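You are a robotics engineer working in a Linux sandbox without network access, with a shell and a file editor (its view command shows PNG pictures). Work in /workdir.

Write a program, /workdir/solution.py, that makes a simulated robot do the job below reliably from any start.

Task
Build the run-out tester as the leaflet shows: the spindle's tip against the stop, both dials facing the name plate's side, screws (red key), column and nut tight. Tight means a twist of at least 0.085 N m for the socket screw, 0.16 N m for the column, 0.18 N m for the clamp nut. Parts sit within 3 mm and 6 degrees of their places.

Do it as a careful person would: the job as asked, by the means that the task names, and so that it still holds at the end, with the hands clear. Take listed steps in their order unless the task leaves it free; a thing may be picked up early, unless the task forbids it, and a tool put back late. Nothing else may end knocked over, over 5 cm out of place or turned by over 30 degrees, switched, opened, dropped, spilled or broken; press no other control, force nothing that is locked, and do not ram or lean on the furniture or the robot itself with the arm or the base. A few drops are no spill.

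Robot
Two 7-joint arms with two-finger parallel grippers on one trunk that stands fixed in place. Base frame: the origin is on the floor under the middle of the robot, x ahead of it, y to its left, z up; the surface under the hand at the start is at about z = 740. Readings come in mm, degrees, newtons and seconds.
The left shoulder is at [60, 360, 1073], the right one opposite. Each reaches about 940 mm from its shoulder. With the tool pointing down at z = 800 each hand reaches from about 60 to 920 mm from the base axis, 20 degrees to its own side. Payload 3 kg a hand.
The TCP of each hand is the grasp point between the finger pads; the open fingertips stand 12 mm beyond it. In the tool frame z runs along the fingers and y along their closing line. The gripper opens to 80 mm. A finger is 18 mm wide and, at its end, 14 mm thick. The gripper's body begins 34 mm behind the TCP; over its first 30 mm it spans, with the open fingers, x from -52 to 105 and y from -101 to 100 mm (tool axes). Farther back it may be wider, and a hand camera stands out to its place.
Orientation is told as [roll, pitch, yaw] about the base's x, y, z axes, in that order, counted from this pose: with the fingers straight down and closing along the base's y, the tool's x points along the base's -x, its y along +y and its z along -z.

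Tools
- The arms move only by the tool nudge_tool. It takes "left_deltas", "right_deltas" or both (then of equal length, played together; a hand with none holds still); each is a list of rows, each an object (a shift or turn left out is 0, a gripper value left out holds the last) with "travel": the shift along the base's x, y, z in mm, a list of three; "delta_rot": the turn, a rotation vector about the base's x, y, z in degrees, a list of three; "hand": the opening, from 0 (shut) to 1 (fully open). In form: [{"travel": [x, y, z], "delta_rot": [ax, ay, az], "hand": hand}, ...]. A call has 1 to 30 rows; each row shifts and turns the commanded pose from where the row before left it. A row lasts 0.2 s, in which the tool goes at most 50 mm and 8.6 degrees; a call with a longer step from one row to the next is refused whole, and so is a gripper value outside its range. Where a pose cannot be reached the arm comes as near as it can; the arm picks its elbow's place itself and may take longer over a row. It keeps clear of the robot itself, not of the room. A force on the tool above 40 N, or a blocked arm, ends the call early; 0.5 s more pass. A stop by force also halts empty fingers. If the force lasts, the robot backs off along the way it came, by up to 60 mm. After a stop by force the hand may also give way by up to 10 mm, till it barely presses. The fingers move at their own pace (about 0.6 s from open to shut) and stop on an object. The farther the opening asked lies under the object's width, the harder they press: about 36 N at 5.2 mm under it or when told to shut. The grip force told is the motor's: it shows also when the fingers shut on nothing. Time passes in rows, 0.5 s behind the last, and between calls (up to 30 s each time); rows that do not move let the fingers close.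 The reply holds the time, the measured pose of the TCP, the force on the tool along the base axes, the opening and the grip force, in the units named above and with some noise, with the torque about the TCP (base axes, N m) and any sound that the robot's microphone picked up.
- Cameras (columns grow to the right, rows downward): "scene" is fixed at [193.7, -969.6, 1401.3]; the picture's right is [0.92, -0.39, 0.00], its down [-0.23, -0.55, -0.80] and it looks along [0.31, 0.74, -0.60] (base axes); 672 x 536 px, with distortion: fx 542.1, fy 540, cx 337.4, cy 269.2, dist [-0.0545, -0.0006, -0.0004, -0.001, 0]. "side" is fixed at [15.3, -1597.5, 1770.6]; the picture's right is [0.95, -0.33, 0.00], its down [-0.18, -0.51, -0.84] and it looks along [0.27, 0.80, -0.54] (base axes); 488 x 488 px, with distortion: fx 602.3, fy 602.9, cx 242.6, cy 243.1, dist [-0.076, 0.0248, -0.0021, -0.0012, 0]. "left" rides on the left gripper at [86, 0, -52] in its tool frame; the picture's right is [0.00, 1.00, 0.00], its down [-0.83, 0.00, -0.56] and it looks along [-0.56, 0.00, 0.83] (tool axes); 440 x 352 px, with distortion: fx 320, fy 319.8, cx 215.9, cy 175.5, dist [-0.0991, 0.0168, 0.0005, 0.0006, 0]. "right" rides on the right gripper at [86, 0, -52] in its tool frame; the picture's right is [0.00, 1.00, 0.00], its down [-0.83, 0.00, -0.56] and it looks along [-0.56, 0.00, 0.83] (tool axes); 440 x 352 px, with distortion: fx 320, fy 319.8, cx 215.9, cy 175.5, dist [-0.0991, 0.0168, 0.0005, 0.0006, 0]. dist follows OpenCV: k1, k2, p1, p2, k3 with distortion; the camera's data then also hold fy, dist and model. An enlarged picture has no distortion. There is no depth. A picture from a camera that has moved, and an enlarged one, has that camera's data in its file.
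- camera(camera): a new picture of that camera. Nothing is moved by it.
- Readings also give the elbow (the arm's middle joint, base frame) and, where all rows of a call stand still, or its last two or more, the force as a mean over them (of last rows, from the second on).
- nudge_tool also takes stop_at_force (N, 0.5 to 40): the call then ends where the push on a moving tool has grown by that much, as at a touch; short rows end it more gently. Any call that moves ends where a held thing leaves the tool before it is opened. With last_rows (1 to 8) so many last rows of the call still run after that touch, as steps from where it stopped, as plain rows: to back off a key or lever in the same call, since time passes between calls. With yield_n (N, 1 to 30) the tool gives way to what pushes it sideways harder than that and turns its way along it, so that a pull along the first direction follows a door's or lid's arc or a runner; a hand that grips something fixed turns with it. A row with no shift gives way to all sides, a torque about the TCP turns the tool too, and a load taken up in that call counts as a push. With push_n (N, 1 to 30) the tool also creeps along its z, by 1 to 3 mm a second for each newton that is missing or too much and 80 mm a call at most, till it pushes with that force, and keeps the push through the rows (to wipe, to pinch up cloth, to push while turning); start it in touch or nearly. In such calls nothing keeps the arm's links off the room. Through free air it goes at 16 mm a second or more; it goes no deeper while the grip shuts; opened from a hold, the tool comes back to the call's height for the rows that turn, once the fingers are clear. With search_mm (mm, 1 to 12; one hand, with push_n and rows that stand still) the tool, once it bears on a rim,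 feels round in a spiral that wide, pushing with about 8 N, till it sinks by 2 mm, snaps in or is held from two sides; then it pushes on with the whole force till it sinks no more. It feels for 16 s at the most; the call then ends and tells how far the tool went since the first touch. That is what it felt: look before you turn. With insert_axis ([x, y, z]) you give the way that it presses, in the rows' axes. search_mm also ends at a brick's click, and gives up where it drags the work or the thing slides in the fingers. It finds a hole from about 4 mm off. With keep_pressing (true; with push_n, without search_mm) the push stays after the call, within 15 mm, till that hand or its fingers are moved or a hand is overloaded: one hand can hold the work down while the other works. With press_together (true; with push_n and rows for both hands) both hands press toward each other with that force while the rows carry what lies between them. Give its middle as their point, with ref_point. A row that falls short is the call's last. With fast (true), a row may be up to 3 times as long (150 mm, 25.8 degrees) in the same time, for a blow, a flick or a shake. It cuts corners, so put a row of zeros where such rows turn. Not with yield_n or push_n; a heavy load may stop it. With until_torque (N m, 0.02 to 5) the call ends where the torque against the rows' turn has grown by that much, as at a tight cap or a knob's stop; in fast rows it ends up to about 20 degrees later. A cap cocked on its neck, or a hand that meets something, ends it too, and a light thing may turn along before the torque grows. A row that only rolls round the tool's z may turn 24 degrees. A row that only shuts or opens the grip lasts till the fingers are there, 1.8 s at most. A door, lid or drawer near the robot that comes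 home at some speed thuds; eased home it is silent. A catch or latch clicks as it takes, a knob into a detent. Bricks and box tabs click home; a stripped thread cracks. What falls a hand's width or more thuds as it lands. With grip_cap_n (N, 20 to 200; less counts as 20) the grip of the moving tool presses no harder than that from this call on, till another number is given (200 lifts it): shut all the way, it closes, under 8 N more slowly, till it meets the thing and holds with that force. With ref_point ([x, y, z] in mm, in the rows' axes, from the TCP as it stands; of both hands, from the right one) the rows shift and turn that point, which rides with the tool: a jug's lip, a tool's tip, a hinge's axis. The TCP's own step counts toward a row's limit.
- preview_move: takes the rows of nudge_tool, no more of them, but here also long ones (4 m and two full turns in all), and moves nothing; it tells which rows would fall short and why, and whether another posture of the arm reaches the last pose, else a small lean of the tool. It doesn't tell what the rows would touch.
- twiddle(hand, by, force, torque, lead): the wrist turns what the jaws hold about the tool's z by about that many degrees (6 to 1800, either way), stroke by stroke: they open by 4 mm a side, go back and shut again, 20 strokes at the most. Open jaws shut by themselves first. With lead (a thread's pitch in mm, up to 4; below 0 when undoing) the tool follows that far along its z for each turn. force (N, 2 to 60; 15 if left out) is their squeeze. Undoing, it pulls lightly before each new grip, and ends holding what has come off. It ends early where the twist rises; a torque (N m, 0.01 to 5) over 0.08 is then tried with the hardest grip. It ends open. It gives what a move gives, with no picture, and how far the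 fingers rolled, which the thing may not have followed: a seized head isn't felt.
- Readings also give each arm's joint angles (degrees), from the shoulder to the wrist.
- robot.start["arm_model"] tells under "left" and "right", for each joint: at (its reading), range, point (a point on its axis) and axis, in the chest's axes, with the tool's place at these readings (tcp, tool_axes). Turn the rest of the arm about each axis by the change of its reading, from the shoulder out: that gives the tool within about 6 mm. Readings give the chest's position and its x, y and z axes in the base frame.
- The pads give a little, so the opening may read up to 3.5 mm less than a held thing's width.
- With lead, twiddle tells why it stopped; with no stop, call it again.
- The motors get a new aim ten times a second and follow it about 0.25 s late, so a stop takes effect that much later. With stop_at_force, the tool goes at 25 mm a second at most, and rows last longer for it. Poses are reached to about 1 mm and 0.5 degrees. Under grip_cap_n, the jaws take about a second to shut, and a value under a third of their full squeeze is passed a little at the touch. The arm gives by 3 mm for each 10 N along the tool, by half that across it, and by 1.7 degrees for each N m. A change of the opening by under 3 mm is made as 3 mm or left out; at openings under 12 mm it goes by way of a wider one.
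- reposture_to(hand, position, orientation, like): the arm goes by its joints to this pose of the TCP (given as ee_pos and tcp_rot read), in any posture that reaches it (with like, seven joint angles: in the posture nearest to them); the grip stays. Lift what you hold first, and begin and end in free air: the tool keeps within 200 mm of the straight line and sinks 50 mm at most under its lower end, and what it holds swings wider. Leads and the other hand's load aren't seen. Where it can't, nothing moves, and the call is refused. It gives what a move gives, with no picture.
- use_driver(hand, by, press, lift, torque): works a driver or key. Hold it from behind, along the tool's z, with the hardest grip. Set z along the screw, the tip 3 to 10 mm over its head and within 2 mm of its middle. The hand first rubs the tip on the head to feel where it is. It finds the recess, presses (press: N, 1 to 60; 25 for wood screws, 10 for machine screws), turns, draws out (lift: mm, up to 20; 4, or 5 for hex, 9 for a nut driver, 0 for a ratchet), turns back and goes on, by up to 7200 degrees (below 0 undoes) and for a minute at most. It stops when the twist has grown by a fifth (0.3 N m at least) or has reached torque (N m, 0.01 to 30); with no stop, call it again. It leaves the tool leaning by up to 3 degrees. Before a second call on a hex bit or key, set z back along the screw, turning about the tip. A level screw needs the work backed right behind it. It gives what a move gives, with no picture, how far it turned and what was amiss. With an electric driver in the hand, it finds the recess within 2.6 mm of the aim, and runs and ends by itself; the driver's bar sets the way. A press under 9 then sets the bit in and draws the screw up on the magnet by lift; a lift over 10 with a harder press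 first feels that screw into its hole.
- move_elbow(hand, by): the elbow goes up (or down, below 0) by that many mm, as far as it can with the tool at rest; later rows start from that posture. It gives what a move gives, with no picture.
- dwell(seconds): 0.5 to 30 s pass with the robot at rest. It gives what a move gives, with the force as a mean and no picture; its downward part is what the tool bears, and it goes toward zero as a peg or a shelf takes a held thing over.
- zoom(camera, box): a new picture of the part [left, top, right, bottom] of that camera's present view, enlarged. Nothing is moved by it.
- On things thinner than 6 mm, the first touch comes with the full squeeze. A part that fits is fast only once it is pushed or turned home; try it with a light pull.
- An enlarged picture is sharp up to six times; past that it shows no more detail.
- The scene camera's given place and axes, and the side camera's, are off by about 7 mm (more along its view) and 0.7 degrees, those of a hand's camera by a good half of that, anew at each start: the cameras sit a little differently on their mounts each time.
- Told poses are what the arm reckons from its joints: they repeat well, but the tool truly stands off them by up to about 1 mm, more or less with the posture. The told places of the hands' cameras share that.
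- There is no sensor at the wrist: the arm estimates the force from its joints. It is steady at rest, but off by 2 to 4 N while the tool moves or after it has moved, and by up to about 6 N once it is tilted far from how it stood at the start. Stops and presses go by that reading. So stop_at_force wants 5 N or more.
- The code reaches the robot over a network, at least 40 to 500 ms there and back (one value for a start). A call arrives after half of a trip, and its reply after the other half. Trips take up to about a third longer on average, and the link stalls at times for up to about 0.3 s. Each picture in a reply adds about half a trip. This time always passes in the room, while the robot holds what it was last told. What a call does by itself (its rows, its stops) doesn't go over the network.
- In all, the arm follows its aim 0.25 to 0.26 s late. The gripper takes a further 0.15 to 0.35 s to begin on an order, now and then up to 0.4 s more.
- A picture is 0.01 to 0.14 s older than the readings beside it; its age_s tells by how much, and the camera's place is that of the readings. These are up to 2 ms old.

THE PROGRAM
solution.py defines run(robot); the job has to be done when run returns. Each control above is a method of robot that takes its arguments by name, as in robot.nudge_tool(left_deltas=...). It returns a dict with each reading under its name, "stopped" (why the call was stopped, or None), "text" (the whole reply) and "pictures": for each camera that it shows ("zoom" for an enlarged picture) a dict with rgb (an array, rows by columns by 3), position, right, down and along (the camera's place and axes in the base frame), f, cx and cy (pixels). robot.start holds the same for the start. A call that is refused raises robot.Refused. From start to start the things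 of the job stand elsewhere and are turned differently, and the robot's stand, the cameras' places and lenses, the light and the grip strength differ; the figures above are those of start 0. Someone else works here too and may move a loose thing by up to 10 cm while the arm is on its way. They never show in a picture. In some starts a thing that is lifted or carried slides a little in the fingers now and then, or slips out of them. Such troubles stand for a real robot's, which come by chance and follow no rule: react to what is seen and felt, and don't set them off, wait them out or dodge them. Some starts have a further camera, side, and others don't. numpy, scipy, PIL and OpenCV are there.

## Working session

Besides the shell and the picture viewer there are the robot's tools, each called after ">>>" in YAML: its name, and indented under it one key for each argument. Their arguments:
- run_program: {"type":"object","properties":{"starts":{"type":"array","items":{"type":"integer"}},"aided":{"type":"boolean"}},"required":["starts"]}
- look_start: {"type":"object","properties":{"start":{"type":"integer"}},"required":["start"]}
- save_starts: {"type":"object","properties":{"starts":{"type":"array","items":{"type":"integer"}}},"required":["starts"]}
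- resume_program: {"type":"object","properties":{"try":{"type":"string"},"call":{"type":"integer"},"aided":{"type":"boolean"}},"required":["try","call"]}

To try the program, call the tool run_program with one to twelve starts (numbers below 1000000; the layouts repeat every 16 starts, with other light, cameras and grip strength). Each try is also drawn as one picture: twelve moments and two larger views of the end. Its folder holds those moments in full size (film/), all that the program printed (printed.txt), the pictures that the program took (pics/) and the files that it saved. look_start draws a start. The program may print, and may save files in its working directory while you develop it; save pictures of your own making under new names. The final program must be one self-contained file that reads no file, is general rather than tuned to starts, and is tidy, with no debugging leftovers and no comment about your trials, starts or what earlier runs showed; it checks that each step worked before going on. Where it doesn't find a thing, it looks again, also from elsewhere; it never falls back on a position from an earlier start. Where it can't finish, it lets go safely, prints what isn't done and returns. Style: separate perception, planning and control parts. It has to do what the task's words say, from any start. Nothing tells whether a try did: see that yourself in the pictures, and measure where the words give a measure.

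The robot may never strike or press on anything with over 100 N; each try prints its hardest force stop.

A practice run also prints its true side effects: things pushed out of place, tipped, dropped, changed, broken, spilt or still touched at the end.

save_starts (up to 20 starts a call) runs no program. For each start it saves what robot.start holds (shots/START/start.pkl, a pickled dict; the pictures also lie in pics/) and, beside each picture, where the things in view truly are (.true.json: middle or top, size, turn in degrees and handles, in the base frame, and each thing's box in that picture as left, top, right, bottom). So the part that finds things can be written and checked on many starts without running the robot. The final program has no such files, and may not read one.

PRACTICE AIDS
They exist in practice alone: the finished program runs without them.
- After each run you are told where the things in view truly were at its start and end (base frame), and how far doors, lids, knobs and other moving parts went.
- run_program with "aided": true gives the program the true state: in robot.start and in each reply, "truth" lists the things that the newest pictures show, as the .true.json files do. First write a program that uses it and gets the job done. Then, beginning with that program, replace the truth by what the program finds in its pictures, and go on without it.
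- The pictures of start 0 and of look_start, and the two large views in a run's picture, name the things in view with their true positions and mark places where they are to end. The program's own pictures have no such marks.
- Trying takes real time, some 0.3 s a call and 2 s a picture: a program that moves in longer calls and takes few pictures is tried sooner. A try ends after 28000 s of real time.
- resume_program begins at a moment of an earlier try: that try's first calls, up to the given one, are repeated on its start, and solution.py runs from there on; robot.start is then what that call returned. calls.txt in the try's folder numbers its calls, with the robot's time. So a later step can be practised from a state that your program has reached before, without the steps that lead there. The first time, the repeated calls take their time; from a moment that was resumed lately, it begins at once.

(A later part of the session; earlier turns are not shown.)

```bash
cd /workdir && wc -l src/* dev/*
```

```text
    12 src/00_head.py
   300 src/10_geometry.py
   179 src/20_models.py
    66 src/25_leaflet.py
   199 src/30_view.py
   116 src/35_fit.py
   358 src/40_search.py
   111 src/50_kinematics.py
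   154 src/55_world.py
   373 src/60_grasps.py
   111 src/70_control.py
   116 src/75_motion.py
   340 src/80_looking.py
   143 src/85_handling.py
   110 src/88_fitting.py
    83 src/89_tightening.py
   145 src/90_task.py
     4 dev/b.sh
     6 dev/build.py
    36 dev/collect.py
    17 dev/dbg.py
   106 dev/debug.py
    96 dev/dry.py
     6 dev/edit.py
    12 dev/lg.py
    37 dev/lib.py
   124 dev/measure.py
    32 dev/mini.py
    17 dev/mont.py
     1 dev/mount0.pkl
     7 dev/par.sh
    32 dev/rv.py
    13 dev/show.py
    19 dev/t_conf.py
    39 dev/t_fix.py
    25 dev/t_plan.py
    23 dev/why.py
    36 dev/whynot.py
    41 dev/x_exp.py
    25 dev/x_ins.py
    26 dev/x_near.py
     9 dev/x_pop.py
     9 dev/x_rep.py
    10 dev/x_survey.py
    17 dev/x_vee.py
  3741 total
```

```bash
cd /workdir && cat src/00_head.py src/10_geometry.py src/20_models.py src/25_leaflet.py
```

```text
"""Builds the run-out tester with two arms and their hand cameras."""

import contextlib
import itertools
from collections import Counter
from dataclasses import dataclass, field, replace
from functools import cached_property, lru_cache

import cv2
import numpy as np
from scipy.spatial import ConvexHull, cKDTree
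from scipy.spatial.transform import Rotation
# ======================================================================================
# Geometry: poses are 4 x 4 matrices, lengths millimetres, angles degrees
# ======================================================================================

X, Y, Z = np.eye(3)


def unit(v):
    v = np.asarray(v, float)
    return v / np.maximum(np.linalg.norm(v, axis=-1, keepdims=True), 1e-12)


def turn(axis, degrees):
    """The rotation matrix of a turn about an axis."""
    return cv2.Rodrigues(unit(axis) * np.radians(degrees))[0]


def aligning(a, b):
    """The smallest rotation that takes the direction a to b."""
    axis = np.cross(unit(a), unit(b))
    return turn(axis if np.linalg.norm(axis) > 1e-9 else frame(a, X)[:, 0], angle_between(a, b))


def rotvec(R):
    return Rotation.from_matrix(R).as_rotvec(degrees=True)


def angle_between(a, b):
    return float(np.degrees(np.arccos(np.clip(unit(a) @ unit(b), -1, 1))))


def pose(p=(0, 0, 0), R=None):
    T = np.eye(4)
    T[:3, 3] = p
    if R is not None:
        T[:3, :3] = R
    return T


def spin(axis, degrees):
    """The pose that is only a turn."""
    return pose(R=turn(axis, degrees))


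def frame(z, x):
    """The rotation whose z axis is z and whose x axis is as near to x as can be."""
    z = unit(z)
    x = np.asarray(x, float) - z * (z @ x)
    if np.linalg.norm(x) < 1e-6:
        x = np.cross(z, X if abs(z[0]) < 0.9 else Y)
    x = unit(x)
    return np.column_stack([x, np.cross(z, x), z])


def inverse(T):
    return pose(-T[:3, :3].T @ T[:3, 3], T[:3, :3].T)


def apply(T, points):
    return np.asarray(points, float) @ T[:3, :3].T + T[:3, 3]


def shifted(T, d):
    """The pose moved by d along the base's axes."""
    return pose(T[:3, 3] + d, T[:3, :3])


def backed(T, distance):
    """The pose moved back along its own z axis."""
    return shifted(T, -distance * T[:3, 2])


def twisted(T, step, about):
    """The pose moved by step[:3] and turned by step[3:] (radians) about a point."""
    R = cv2.Rodrigues(np.asarray(step[3:], float))[0]
    return pose(R @ (T[:3, 3] - about) + about + np.asarray(step[:3]), R @ T[:3, :3])


def arc(T, about, angle, step):
    """The poses of a turn about the vertical through a point, from T (left out) on, at most step degrees apart."""
    return [twisted(T, (0, 0, 0, 0, 0, np.radians(a)), about) for a in np.linspace(0, angle, int(np.ceil(abs(angle) / step)) + 1)[1:]]


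def gap(A, B):
    """The distance and the angle between two poses."""
    cosine = (np.trace(A[:3, :3].T @ B[:3, :3]) - 1) / 2
    return float(np.linalg.norm(A[:3, 3] - B[:3, 3])), float(np.degrees(np.arccos(np.clip(cosine, -1, 1))))


def heading(v):
    return float(np.degrees(np.arctan2(v[1], v[0])))


def rectangle(xs, ys, z):
    return np.array([[xs[0], ys[0], z], [xs[1], ys[0], z], [xs[1], ys[1], z], [xs[0], ys[1], z]], float)


def thinned(points, step):
    """One point for each cell of a grid."""
    return points[np.unique(np.floor(points / step).astype(int), axis=0, return_index=True)[1]]


def scatter(triangles, count):
    """Points spread evenly over triangles, and the number of the triangle that each lies on."""
    a, b, c = triangles.transpose(1, 0, 2)
    areas = np.cumsum(np.linalg.norm(np.cross(b - a, c - a), axis=1))
    k = np.arange(count) + 0.5
    on = np.searchsorted(areas, k / count * areas[-1])
    u, v = np.sqrt(k * 0.754878 % 1)[:, None], (k * 0.569840 % 1)[:, None]
    return a[on] * (1 - u) + b[on] * u * (1 - v) + c[on] * u * v, on


class Shape:
    """A rigid thing: edges and coloured spots for the cameras, convex solids for sight lines and room."""

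    FACETS = 14

    def __init__(self, spacing, colour):
        self.spacing, self.colour = spacing, colour
        self.points, self.tangents = np.zeros((0, 3)), np.zeros((0, 3))
        self.limb_centres, self.limb_axes, self.limb_radii = np.zeros((0, 3)), np.zeros((0, 3)), np.zeros(0)
        self.planes, self.first_plane = np.zeros((0, 4)), []
        self.solids, self.holes = [], []

    def paint(self, colour):
        """Sets the colour of the solids that are added next."""
        self.colour = colour
        return self

    def _steps(self, length, least=1):
        n = max(least, int(round(length / self.spacing)))
        return (np.arange(n) + 0.5) / n

    def _edge(self, points, tangents):
        self.points = np.vstack([self.points, points])
        self.tangents = np.vstack([self.tangents, np.broadcast_to(tangents, np.shape(points))])

    def solid(self, corners):
        hull = ConvexHull(corners)
        self.first_plane.append(len(self.planes))
        self.planes = np.vstack([self.planes, np.unique(hull.equations.round(4), axis=0)])
        self.solids.append((hull, self.colour))
        return self

    def line(self, a, b):
        a, b = np.asarray(a, float), np.asarray(b, float)
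        self._edge(a + np.outer(self._steps(np.linalg.norm(b - a)), b - a), unit(b - a))
        return self

    def loop(self, corners):
        for a, b in zip(corners, np.roll(corners, -1, axis=0)):
            self.line(a, b)
        return self

    def circle(self, centre, radius, axis=Z):
        R = frame(axis, X)
        a = 2 * np.pi * self._steps(2 * np.pi * radius, least=12)
        self._edge(centre + radius * (np.outer(np.cos(a), R[:, 0]) + np.outer(np.sin(a), R[:, 1])),
                   np.outer(-np.sin(a), R[:, 0]) + np.outer(np.cos(a), R[:, 1]))
        return self

    def prism(self, outline, along, pieces=None):
        """An outline swept along a vector; pieces lists its convex parts by corner numbers."""
        outline = np.asarray(outline, float)
        self.loop(outline).loop(outline + along)
        for corner in outline:
            self.line(corner, corner + along)
        for piece in pieces or [range(len(outline))]:
            self.solid(np.vstack([outline[list(piece)], outline[list(piece)] + along]))
        return self

    def box(self, xs, ys, zs):
        return self.prism(rectangle(xs, ys, zs[0]), Z * (zs[1] - zs[0]))

    def turned(self, *sections, centre=(0, 0, 0), axis=Z):
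        """Coaxial cylinders, each as (radius, from, to, chamfer at from, chamfer at to)."""
        R, centre = frame(axis, X), np.asarray(centre, float)
        a = 2 * np.pi * np.arange(self.FACETS) / self.FACETS
        ring = np.outer(np.cos(a), R[:, 0]) + np.outer(np.sin(a), R[:, 1])
        for radius, z0, z1, c0, c1 in sections:
            for r, z in ((radius - c0 / 2, z0 + c0 / 2), (radius - c1 / 2, z1 - c1 / 2)):
                self.circle(centre + z * R[:, 2], r, axis)
            rims = [(radius - c0, z0), (radius, z0 + c0), (radius, z1 - c1), (radius - c1, z1)]
            self.solid(np.vstack([centre + z * R[:, 2] + r * ring for r, z in rims]))
            self.sides(centre + (z0 + c0) * R[:, 2], centre + (z1 - c1) * R[:, 2], radius)
        return self

    def sides(self, a, b, radius):
        """The two outlines of a cylinder from a to b, which depend on where it is seen from."""
        centres = a + np.outer(self._steps(np.linalg.norm(b - a)), b - a)
        for side in (radius, -radius):
            self.limb_centres = np.vstack([self.limb_centres, centres])
            self.limb_axes = np.vstack([self.limb_axes, np.tile(unit(b - a), (len(centres), 1))])
            self.limb_radii = np.append(self.limb_radii, np.full(len(centres), side))
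        return self

    def rounded_box(self, xs, ys, zs, radius):
        inner = np.array(list(itertools.product(*((low + radius, high - radius) for low, high in (xs, ys, zs)))))
        for a, b in itertools.combinations(inner, 2):
            if np.count_nonzero(a - b) == 1:
                self.sides(a, b, radius)
        ways = unit([way for way in itertools.product((-1, 0, 1), repeat=3) if any(way)])
        return self.solid((inner[:, None] + radius * ways).reshape(-1, 3))

    def hole(self, centre, radius):
        self.holes.append((np.asarray(centre, float), radius))
        return self.circle(self.holes[-1][0], radius)

    @cached_property
    def corners(self):
        return np.vstack([hull.points[hull.vertices] for hull, _ in self.solids])

    @cached_property
    def cores(self):
        """The middles of the solids."""
        return np.array([hull.points[hull.vertices].mean(0) for hull, _ in self.solids])

    @cached_property
    def centre(self):
        return (self.corners.min(0) + self.corners.max(0)) / 2

    @cached_property
    def radius(self):
        return float(np.linalg.norm(self.corners - self.centre, axis=1).max())

    @cached_property
    def skin(self):
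        """Points along the edges of all solids."""
        step = 2.0 if self.radius < 100 else 4.0
        lines = [self.corners]
        for hull, _ in self.solids:
            for face, neighbours in enumerate(hull.neighbors):
                for k, other in enumerate(neighbours):
                    if other > face and hull.equations[face, :3] @ hull.equations[other, :3] < 0.999:
                        a, b = hull.points[np.delete(hull.simplices[face], k)]
                        lines.append(np.linspace(a, b, int(np.linalg.norm(b - a) / step) + 2))
        return thinned(np.vstack(lines), 0.8 * step)

    @cached_property
    def bottoms(self):
        """The directions, in the shape's axes, that point down when it lies at rest."""
        weight = np.average(self.cores, axis=0, weights=[hull.volume for hull, _ in self.solids])
        faces = ConvexHull(self.corners).equations
        feet = weight - faces[:, :3] * (faces[:, :3] @ weight + faces[:, 3])[:, None]
        return faces[(feet @ faces[:, :3].T + faces[:, 3]).max(axis=1) < 1e-3, :3]

    @cached_property
    def spots(self):
        """Spots on the outside: their places, normals and colours, and the area that each stands for."""
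        triangles = np.vstack([hull.points[hull.simplices] for hull, _ in self.solids])
        normals = np.vstack([hull.equations[:, :3] for hull, _ in self.solids])
        colours = np.concatenate([np.full(len(hull.simplices), colour) for hull, colour in self.solids])
        points, on = scatter(triangles, 360)
        outside = self.distance(points + 0.1 * normals[on]) > 0.05
        area = sum(hull.area for hull, _ in self.solids) / len(points)
        return points[outside], normals[on][outside], colours[on][outside], area

    def outline(self, eye, stride=1):
        """The edge points that show from eye, with their tangents; the sides of cylinders included."""
        ray = eye - self.limb_centres
        ray -= self.limb_axes * np.sum(ray * self.limb_axes, axis=1, keepdims=True)
        sine = np.clip(np.abs(self.limb_radii) / (np.linalg.norm(ray, axis=1) + 1e-9), 0, 1)[:, None]
        ray = unit(ray)
        limbs = (self.limb_centres + np.abs(self.limb_radii)[:, None] * sine * ray
                 + self.limb_radii[:, None] * np.sqrt(1 - sine ** 2) * np.cross(self.limb_axes, ray))
        points = np.vstack([self.points, limbs])[::stride]
        tangents = np.vstack([self.tangents, self.limb_axes])[::stride]
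        seen = ~self.hides(points, eye) & (np.abs(np.sum(unit(eye - points) * tangents, axis=1)) < 0.96)
        return points[seen], tangents[seen]

    def face(self, eye):
        """The spots that show from eye, with their normals, their colours and the areas that they cover."""
        points, normals, colours, area = self.spots
        facing = np.sum(unit(eye - points) * normals, axis=1)
        seen = facing > 0.1
        seen[seen] = ~self.hides(points[seen], eye)
        return points[seen], normals[seen], colours[seen], area * facing[seen]

    def halo(self, eye, points, tangents, width):
        """Points a little outside the silhouette, beside those of the edge points that lie on it."""
        aside = width * unit(np.cross(points - eye, tangents))
        beside = np.vstack([points + aside, points - aside])
        return beside[~self.hides(beside + unit(beside - eye) * 2 * self.radius, eye, -0.6 * width)]

    def hides(self, points, eye, shrink=0.15):
        """Which points lie in or behind this shape as seen from eye; the camera's own housing hides nothing."""
        eye = eye + 30 * unit(points - eye)
        normals = self.planes[:, :3].astype(np.float32)
        depth = -(points.astype(np.float32) @ normals.T + (self.planes[:, 3] + shrink).astype(np.float32))
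        slope = (eye - points).astype(np.float32) @ normals.T
        slope[np.abs(slope) < 1e-6] = 1e-6
        t = depth / slope
        enter = np.maximum.reduceat(np.where(slope < 0, t, 0), self.first_plane, axis=1)
        leave = np.minimum.reduceat(np.where(slope > 0, t, 1), self.first_plane, axis=1)
        return (leave > enter).any(axis=1)

    def distance(self, points):
        """A lower bound of the points' distance from the shape, negative inside."""
        d = points @ self.planes[:, :3].T + self.planes[:, 3]
        return np.maximum.reduceat(d, self.first_plane, axis=1).min(axis=1)
# ======================================================================================
# Models: the kit, its surroundings and the hand. A part's z axis points up once it is built in
# ======================================================================================

DARK, LIGHT, GREEN, GOLD, BLUE, RED, WOOD, BENCH, GREY = COLOURS = range(9)
SOFT = -1       # stands for the colour of cloth, which may be brushed

TABLE_Z, BOARD_Z, BASE_Z = 740.0, 750.0, 762.0
POCKET_XS, POCKET_DEPTH, VEE_Y, SCREW_Y = (-50.0, 38.0), 5.0, -22.0, -51.0
COLUMN_XY, ROD_XY, STOP_XY = (-6.0, 48.0), (-6.0, 14.0), (-72.5, VEE_Y)
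KEY_BLOCK_HEIGHT = 50.0


def base_shape():
    shape = Shape(3, GREY).box((-100, 100), (-75, 75), (-14, 0)).box((-104, 104), (-79, 79), (-22, -14))
    shape.spacing = 1.5
    for x in POCKET_XS:
        shape.loop(rectangle((x - 7.3, x + 7.3), (-60.3, -6.7), 0))
    for xy, radius in ((COLUMN_XY, 4.9), (ROD_XY, 4.1), (STOP_XY, 4.1)):
        shape.hole((*xy, 0), radius)
    return shape


def vee_board_shape():
    shape = Shape(4, WOOD).box((-135, 135), (-155, 155), (-10, 0))
    shape.box((-110, 110), (11, 39), (0, 20.5)).box((60, 110), (-104, -76), (0, KEY_BLOCK_HEIGHT))
    for x, ys in itertools.product((-50, 34), ((94, 104.5), (115.5, 126))):
        shape.box((x - 4, x + 4), ys, (0, 25))
    shape.spacing = 2
    return shape.hole((-85, 25, 20.5), 3.3).hole((-35, 25, 20.5), 3.3)


def gauge_board_shape():
    shape = Shape(4, WOOD).box((-135, 135), (-155, 155), (-10, 0))
    shape.box((-110, 110), (96.5, 124.5), (0, 46)).box((50, 110), (2, 38), (0, 16.5))
    for x in (-86.5, -20):
        shape.box((x - 4, x + 4), (-135, -50.5), (0, 10))
    shape.spacing = 2
    for x, y, radius, height in ((0, 20, 8, 12), (-70, 20, 3.5, 5), (80.5, -90.5, 3.5, 5)):
        shape.turned((radius, 0, height, 0, 0), centre=(x, y, 0))
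    for centre, radius in (((-70, 110.5, 46), 4.5), ((0, 110.5, 46), 4.5), ((80, 20, 16.5), 5.4)):
        shape.hole(centre, radius)
    return shape


def leaflet_shape():
    sheet = rectangle((-210, 210), (0, 297), 0) @ turn(X, 63).T
    return Shape(8, GREY).loop(sheet).solid(np.vstack([sheet, rectangle((-210, 210), (0, 135), 0)]))


def vee_shape():
    profile = [(15, 0), (15, 34), (7, 34), (0, 27), (-7, 34), (-15, 34), (-15, 9.4), (-38, 9.4), (-38, 0)]
    shape = Shape(1.2, GREEN).prism([(-7, y, z) for y, z in profile], X * 14, [(0, 1, 2, 3), (0, 3, 4, 5, 6), (0, 6, 7, 8)])
    return shape.circle(np.array([0, -29, 9.4]), 3.3).circle(np.array([0, -29, 0]), 3.3)


def arm_shape():
    outline = [(-16, 16), (16, 16), (16, -60), (36, -60), (36, -80), (-36, -80), (-36, -60), (-16, -60)]
    shape = Shape(2, BLUE).prism([(x, y, 0) for x, y in outline], Z * 12, [(0, 1, 2, 7), (3, 4, 5, 6)])
    for (x, y, radius), z in itertools.product(((0, 0, 9.3), (0, -34, 4.3), (-23, -70, 4.2), (23, -70, 4.2)), (0, 12)):
        shape.circle(np.array([x, y, z]), radius)
    return shape


def dial_shape():
    shape = Shape(1.5, LIGHT).turned((20, -9, 6.6, 0.7, 0), (18.8, 8.5, 9.2, 0, 0), axis=-Y)
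    shape.turned((7, -26, -19, 0.4, 0), (4, -48, -26, 0.8, 0), (1.6, -68, -48, 1, 0))
    return shape.paint(DARK).turned((21, 6.6, 9, 0, 0.4), axis=-Y).turned((3.25, 19.5, 28, 0, 0.5))


def key_shape():
    return Shape(2, RED).rounded_box((-33, 33), (-7.5, 7.5), (97, 112), 4).paint(DARK).turned((2.6, 0, 97, 0, 0))


def ring_shape(colour, bore, *sections):
    shape = Shape(1.2, colour).turned(*sections)
    return shape.circle(Z * sections[0][1], bore).circle(Z * sections[-1][2], bore)


@dataclass(eq=False)
class Kind:
    """A sort of thing. round: alike all round its z axis; flip: an axis about which half a turn changes nothing."""
    name: str
    shape: Shape
    colour: int
    count: int = 1
    round: bool = False
    flip: np.ndarray = None

    def likenesses(self, T):
        """The poses that look just like T, the most upright first; turns of a round thing are left out."""
        if self.flip is None:
            return [T]
        flipped = T @ pose(self.shape.centre) @ spin(self.flip, 180) @ pose(-self.shape.centre)
        return [T, flipped] if T[2, 2] >= flipped[2, 2] - 1e-9 else [flipped, T]


@dataclass(eq=False)
class Thing:
    """Something in the room. T is its pose, or None while its place is not known."""
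    kind: Kind
    T: np.ndarray = None
    score: float = 0.0

    @property
    def shape(self):
        return self.kind.shape

    @property
    def centre(self):
        return apply(self.T, self.shape.centre)

    def distance_to(self, other):
        points = np.vstack([self.shape.skin[::3], self.shape.cores])
        return float(other.shape.distance(apply(inverse(other.T) @ self.T, points)).min())


BASE = Kind("base", base_shape(), GREY)
VEE_BOARD = Kind("vee board", vee_board_shape(), WOOD)
GAUGE_BOARD = Kind("gauge board", gauge_board_shape(), WOOD)
LEAFLET = Kind("leaflet", leaflet_shape(), GREY)
VEE = Kind("vee block", vee_shape(), GREEN, count=2)
SCREW = Kind("socket screw", Shape(0.7, DARK).turned((2.85, 0, 16, 0.8, 0), (4.95, 16, 22, 0.3, 0.5)),
             DARK, count=2, round=True)
KEY = Kind("key", key_shape(), RED)
ROD = Kind("guide rod", Shape(1.5, LIGHT).turned((4, 0, 100, 1, 1)), LIGHT, round=True, flip=X)
STOP = Kind("end stop", Shape(1.2, GOLD).turned((4, 0, 14, 1, 0), (6, 14, 52, 0, 0.8)), GOLD, round=True)
SPINDLE = Kind("spindle", Shape(1.5, LIGHT).turned((4, 0, 114, 1, 0), (5.9, 114, 140, 0.5, 1)), LIGHT, round=True)
COLUMN = Kind("column", Shape(1.5, LIGHT).turned((4.8, -12.5, 0, 1, 0), (14.3, 0, 12, 0.7, 0.7), (9, 12, 73, 0, 1),
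                                                 (3.8, 73, 94, 0, 1)), LIGHT, round=True)
SLEEVE = Kind("sleeve", ring_shape(DARK, 9.4, (14, 0, 50, 0.6, 0.6)), DARK, round=True, flip=X)
ARM = Kind("gauge arm", arm_shape(), BLUE, flip=Y)
WASHER = Kind("washer", ring_shape(GOLD, 4.4, (14, 0, 8, 0.6, 0.6)), GOLD, round=True, flip=X)
NUT = Kind("clamp nut", ring_shape(DARK, 4.1, (10, 0, 5, 0.5, 0), (16.2, 5, 20, 0.7, 0.7)), DARK, round=True)
DIAL = Kind("dial", dial_shape(), LIGHT, count=2)
PARTS = (ARM, KEY, VEE, STOP, WASHER, DIAL, COLUMN, SPINDLE, ROD, SLEEVE, NUT, SCREW)
HOME = {kind: VEE_BOARD if kind in (VEE, SCREW, KEY, ROD, STOP, SPINDLE) else GAUGE_BOARD for kind in PARTS}

# Where the boards hold a part when it is stowed.
HOLDERS = {
    KEY: [(VEE_BOARD, pose((85, -90, 0)))],
    ROD: [(VEE_BOARD, pose((85, 25, 0)))],
    STOP: [(VEE_BOARD, pose((25, 25, 6)))],
    SPINDLE: [(VEE_BOARD, pose((-70, 110, 20), frame(X, Y)))],
    SCREW: [(VEE_BOARD, pose((x, 25, 4.5))) for x in (-85, -35)],
    ARM: [(GAUGE_BOARD, pose((-20, -92.5, 10), turn(Z, -90)))],
    COLUMN: [(GAUGE_BOARD, pose((80, 20, 16.5)))],
    DIAL: [(GAUGE_BOARD, pose((x, 110.5, 72), turn(Z, yaw))) for x in (-70, 0) for yaw in (0, 180)],
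}


# Edges on the side of a fingertip that faces the camera, as (mm from the pad's face, z) at both ends.
FINGER_MARKS = (((9.2, -5), (9.2, 7)), ((14.3, -5), (14.3, 7)), ((1, 8.95), (8, 8.95)), ((10, 9.15), (13, 9.15)),
                ((1, -6.2), (6.5, -6.2)))


def hand_shape(opening):
    """The gripper, its camera and the last link, in the tool's frame. Its edges are marks on the fingertips."""
    return hand_kind(round(opening)).shape


@lru_cache(maxsize=None)
def hand_kind(opening):
    shape = Shape(3, DARK)
    for sign in (-1, 1):
        def slab(half_x, inner, outer, z):
            return rectangle((-half_x, half_x), (sign * (opening / 2 + inner), sign * (opening / 2 + outer)), z)
        shape.solid(np.vstack([slab(6.5, 0, 13, 12), slab(9, 0, 14.5, 9.5), slab(9, 0, 14.5, -6)]))
        shape.solid(np.vstack([slab(9, 6, 14.5, -6), slab(10.5, 16, 26, -23)]))
        shape.solid(np.vstack([slab(10.5, 11, 26, -23), slab(10.5, 11, 26, -34)]))
    shape.box((-21, 21), (-102, 102), (-100, -34)).box((-52, -21), (-15, 15), (-100, -40))
    shape.solid(np.array([(x, y, z) for y in (-14, 14) for x, z in ((90, -46), (112, -68), (96, -83), (73, -62))]))
    shape.solid(np.array([(x, y, z) for y in (-7, 7) for x, z in ((21, -89), (21, -104), (80, -66), (85, -78))]))
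    shape.turned((46, -215, -100, 0, 0)).box((-15, 15), (-104, -60), (-122, -100))
    shape.solid(np.vstack([rectangle((0, 100), (-32, 32), z) for z in (-148, -110)]) @ turn(Z, 135).T)
    shape.spacing = 0.8
    for sign, ends in itertools.product((-1, 1), FINGER_MARKS):
        shape.line(*((9, sign * (opening / 2 + y), z) for y, z in ends))
    return Kind("hand", shape, DARK)
# ======================================================================================
# Models: what the leaflet shows
# ======================================================================================

@dataclass
class Thread:
    """A part's thread: how far it is screwed in, its pitch, and the twist (N m) at which it is tight.

    One that is turned by hand is gripped at grip_height, where it is width across, and tightened at pace degrees a row."""
    length: float
    pitch: float
    twist: float
    grip_height: float = None
    width: float = None
    pace: float = None

    @property
    def opening(self):
        return self.width + 8


@dataclass(eq=False)
class Seat:
    """Where a part goes, in the base's frame.

    entry: how far it is let down after it could first touch; mates: the kinds of parts that guide it;
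    finished: whether it has been tightened, or pushed home, where it needs that."""
    kind: Kind
    T: np.ndarray
    entry: float
    mates: tuple = ()
    thread: Thread = None
    part: Thing = None
    finished: bool = False

    @property
    def by_hand(self):
        return bool(self.thread and self.thread.width)

    @property
    def loose(self):
        """The part's pose before it is screwed in or pushed home."""
        return shifted(self.T, self.thread.length * Z if self.thread else 2.0 * X if self.kind is SPINDLE else 0)

    def poses(self):
        """The poses in which the part may be put in. The column's leave room for a first stroke beside the rod."""
        if self.kind is COLUMN:
            return [self.loose @ spin(Z, yaw) for yaw in (105, 120, 135, 285, 300, 315)]
        return same_poses(self.kind, self.loose)


def leaflet_steps():
    """The seats of each of the leaflet's steps, in its order."""
    on_column = lambda z: pose((*COLUMN_XY, z))
    return [
        [Seat(VEE, pose((x, VEE_Y, -POCKET_DEPTH)), POCKET_DEPTH) for x in POCKET_XS],
        [Seat(SCREW, pose((x, SCREW_Y, -11.6)), 9.4, (), Thread(6.0, 1.0, 0.085)) for x in POCKET_XS],
        [Seat(ROD, pose((*ROD_XY, -14)), 14), Seat(STOP, pose((*STOP_XY, -14)), 14)],
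        [Seat(SPINDLE, pose((STOP_XY[0] + 6, VEE_Y, 27.66), frame(X, Z)), 6)],
        [Seat(COLUMN, on_column(0), 6.2, (), Thread(6.3, 1.5, 0.16, 67.5, 18, 20))],
        [Seat(SLEEVE, on_column(12), 82, (COLUMN,))],
        [Seat(ARM, on_column(62), 32, (COLUMN, ROD))],
        [Seat(WASHER, on_column(74), 20, (COLUMN,))],
        [Seat(NUT, on_column(82), 6, (COLUMN,), Thread(6.0, 1.25, 0.18, 18, 32.4, 4))],
        [Seat(DIAL, pose((x, VEE_Y, 100)), 42, (ARM,)) for x in (-29, 17)],
    ]
```

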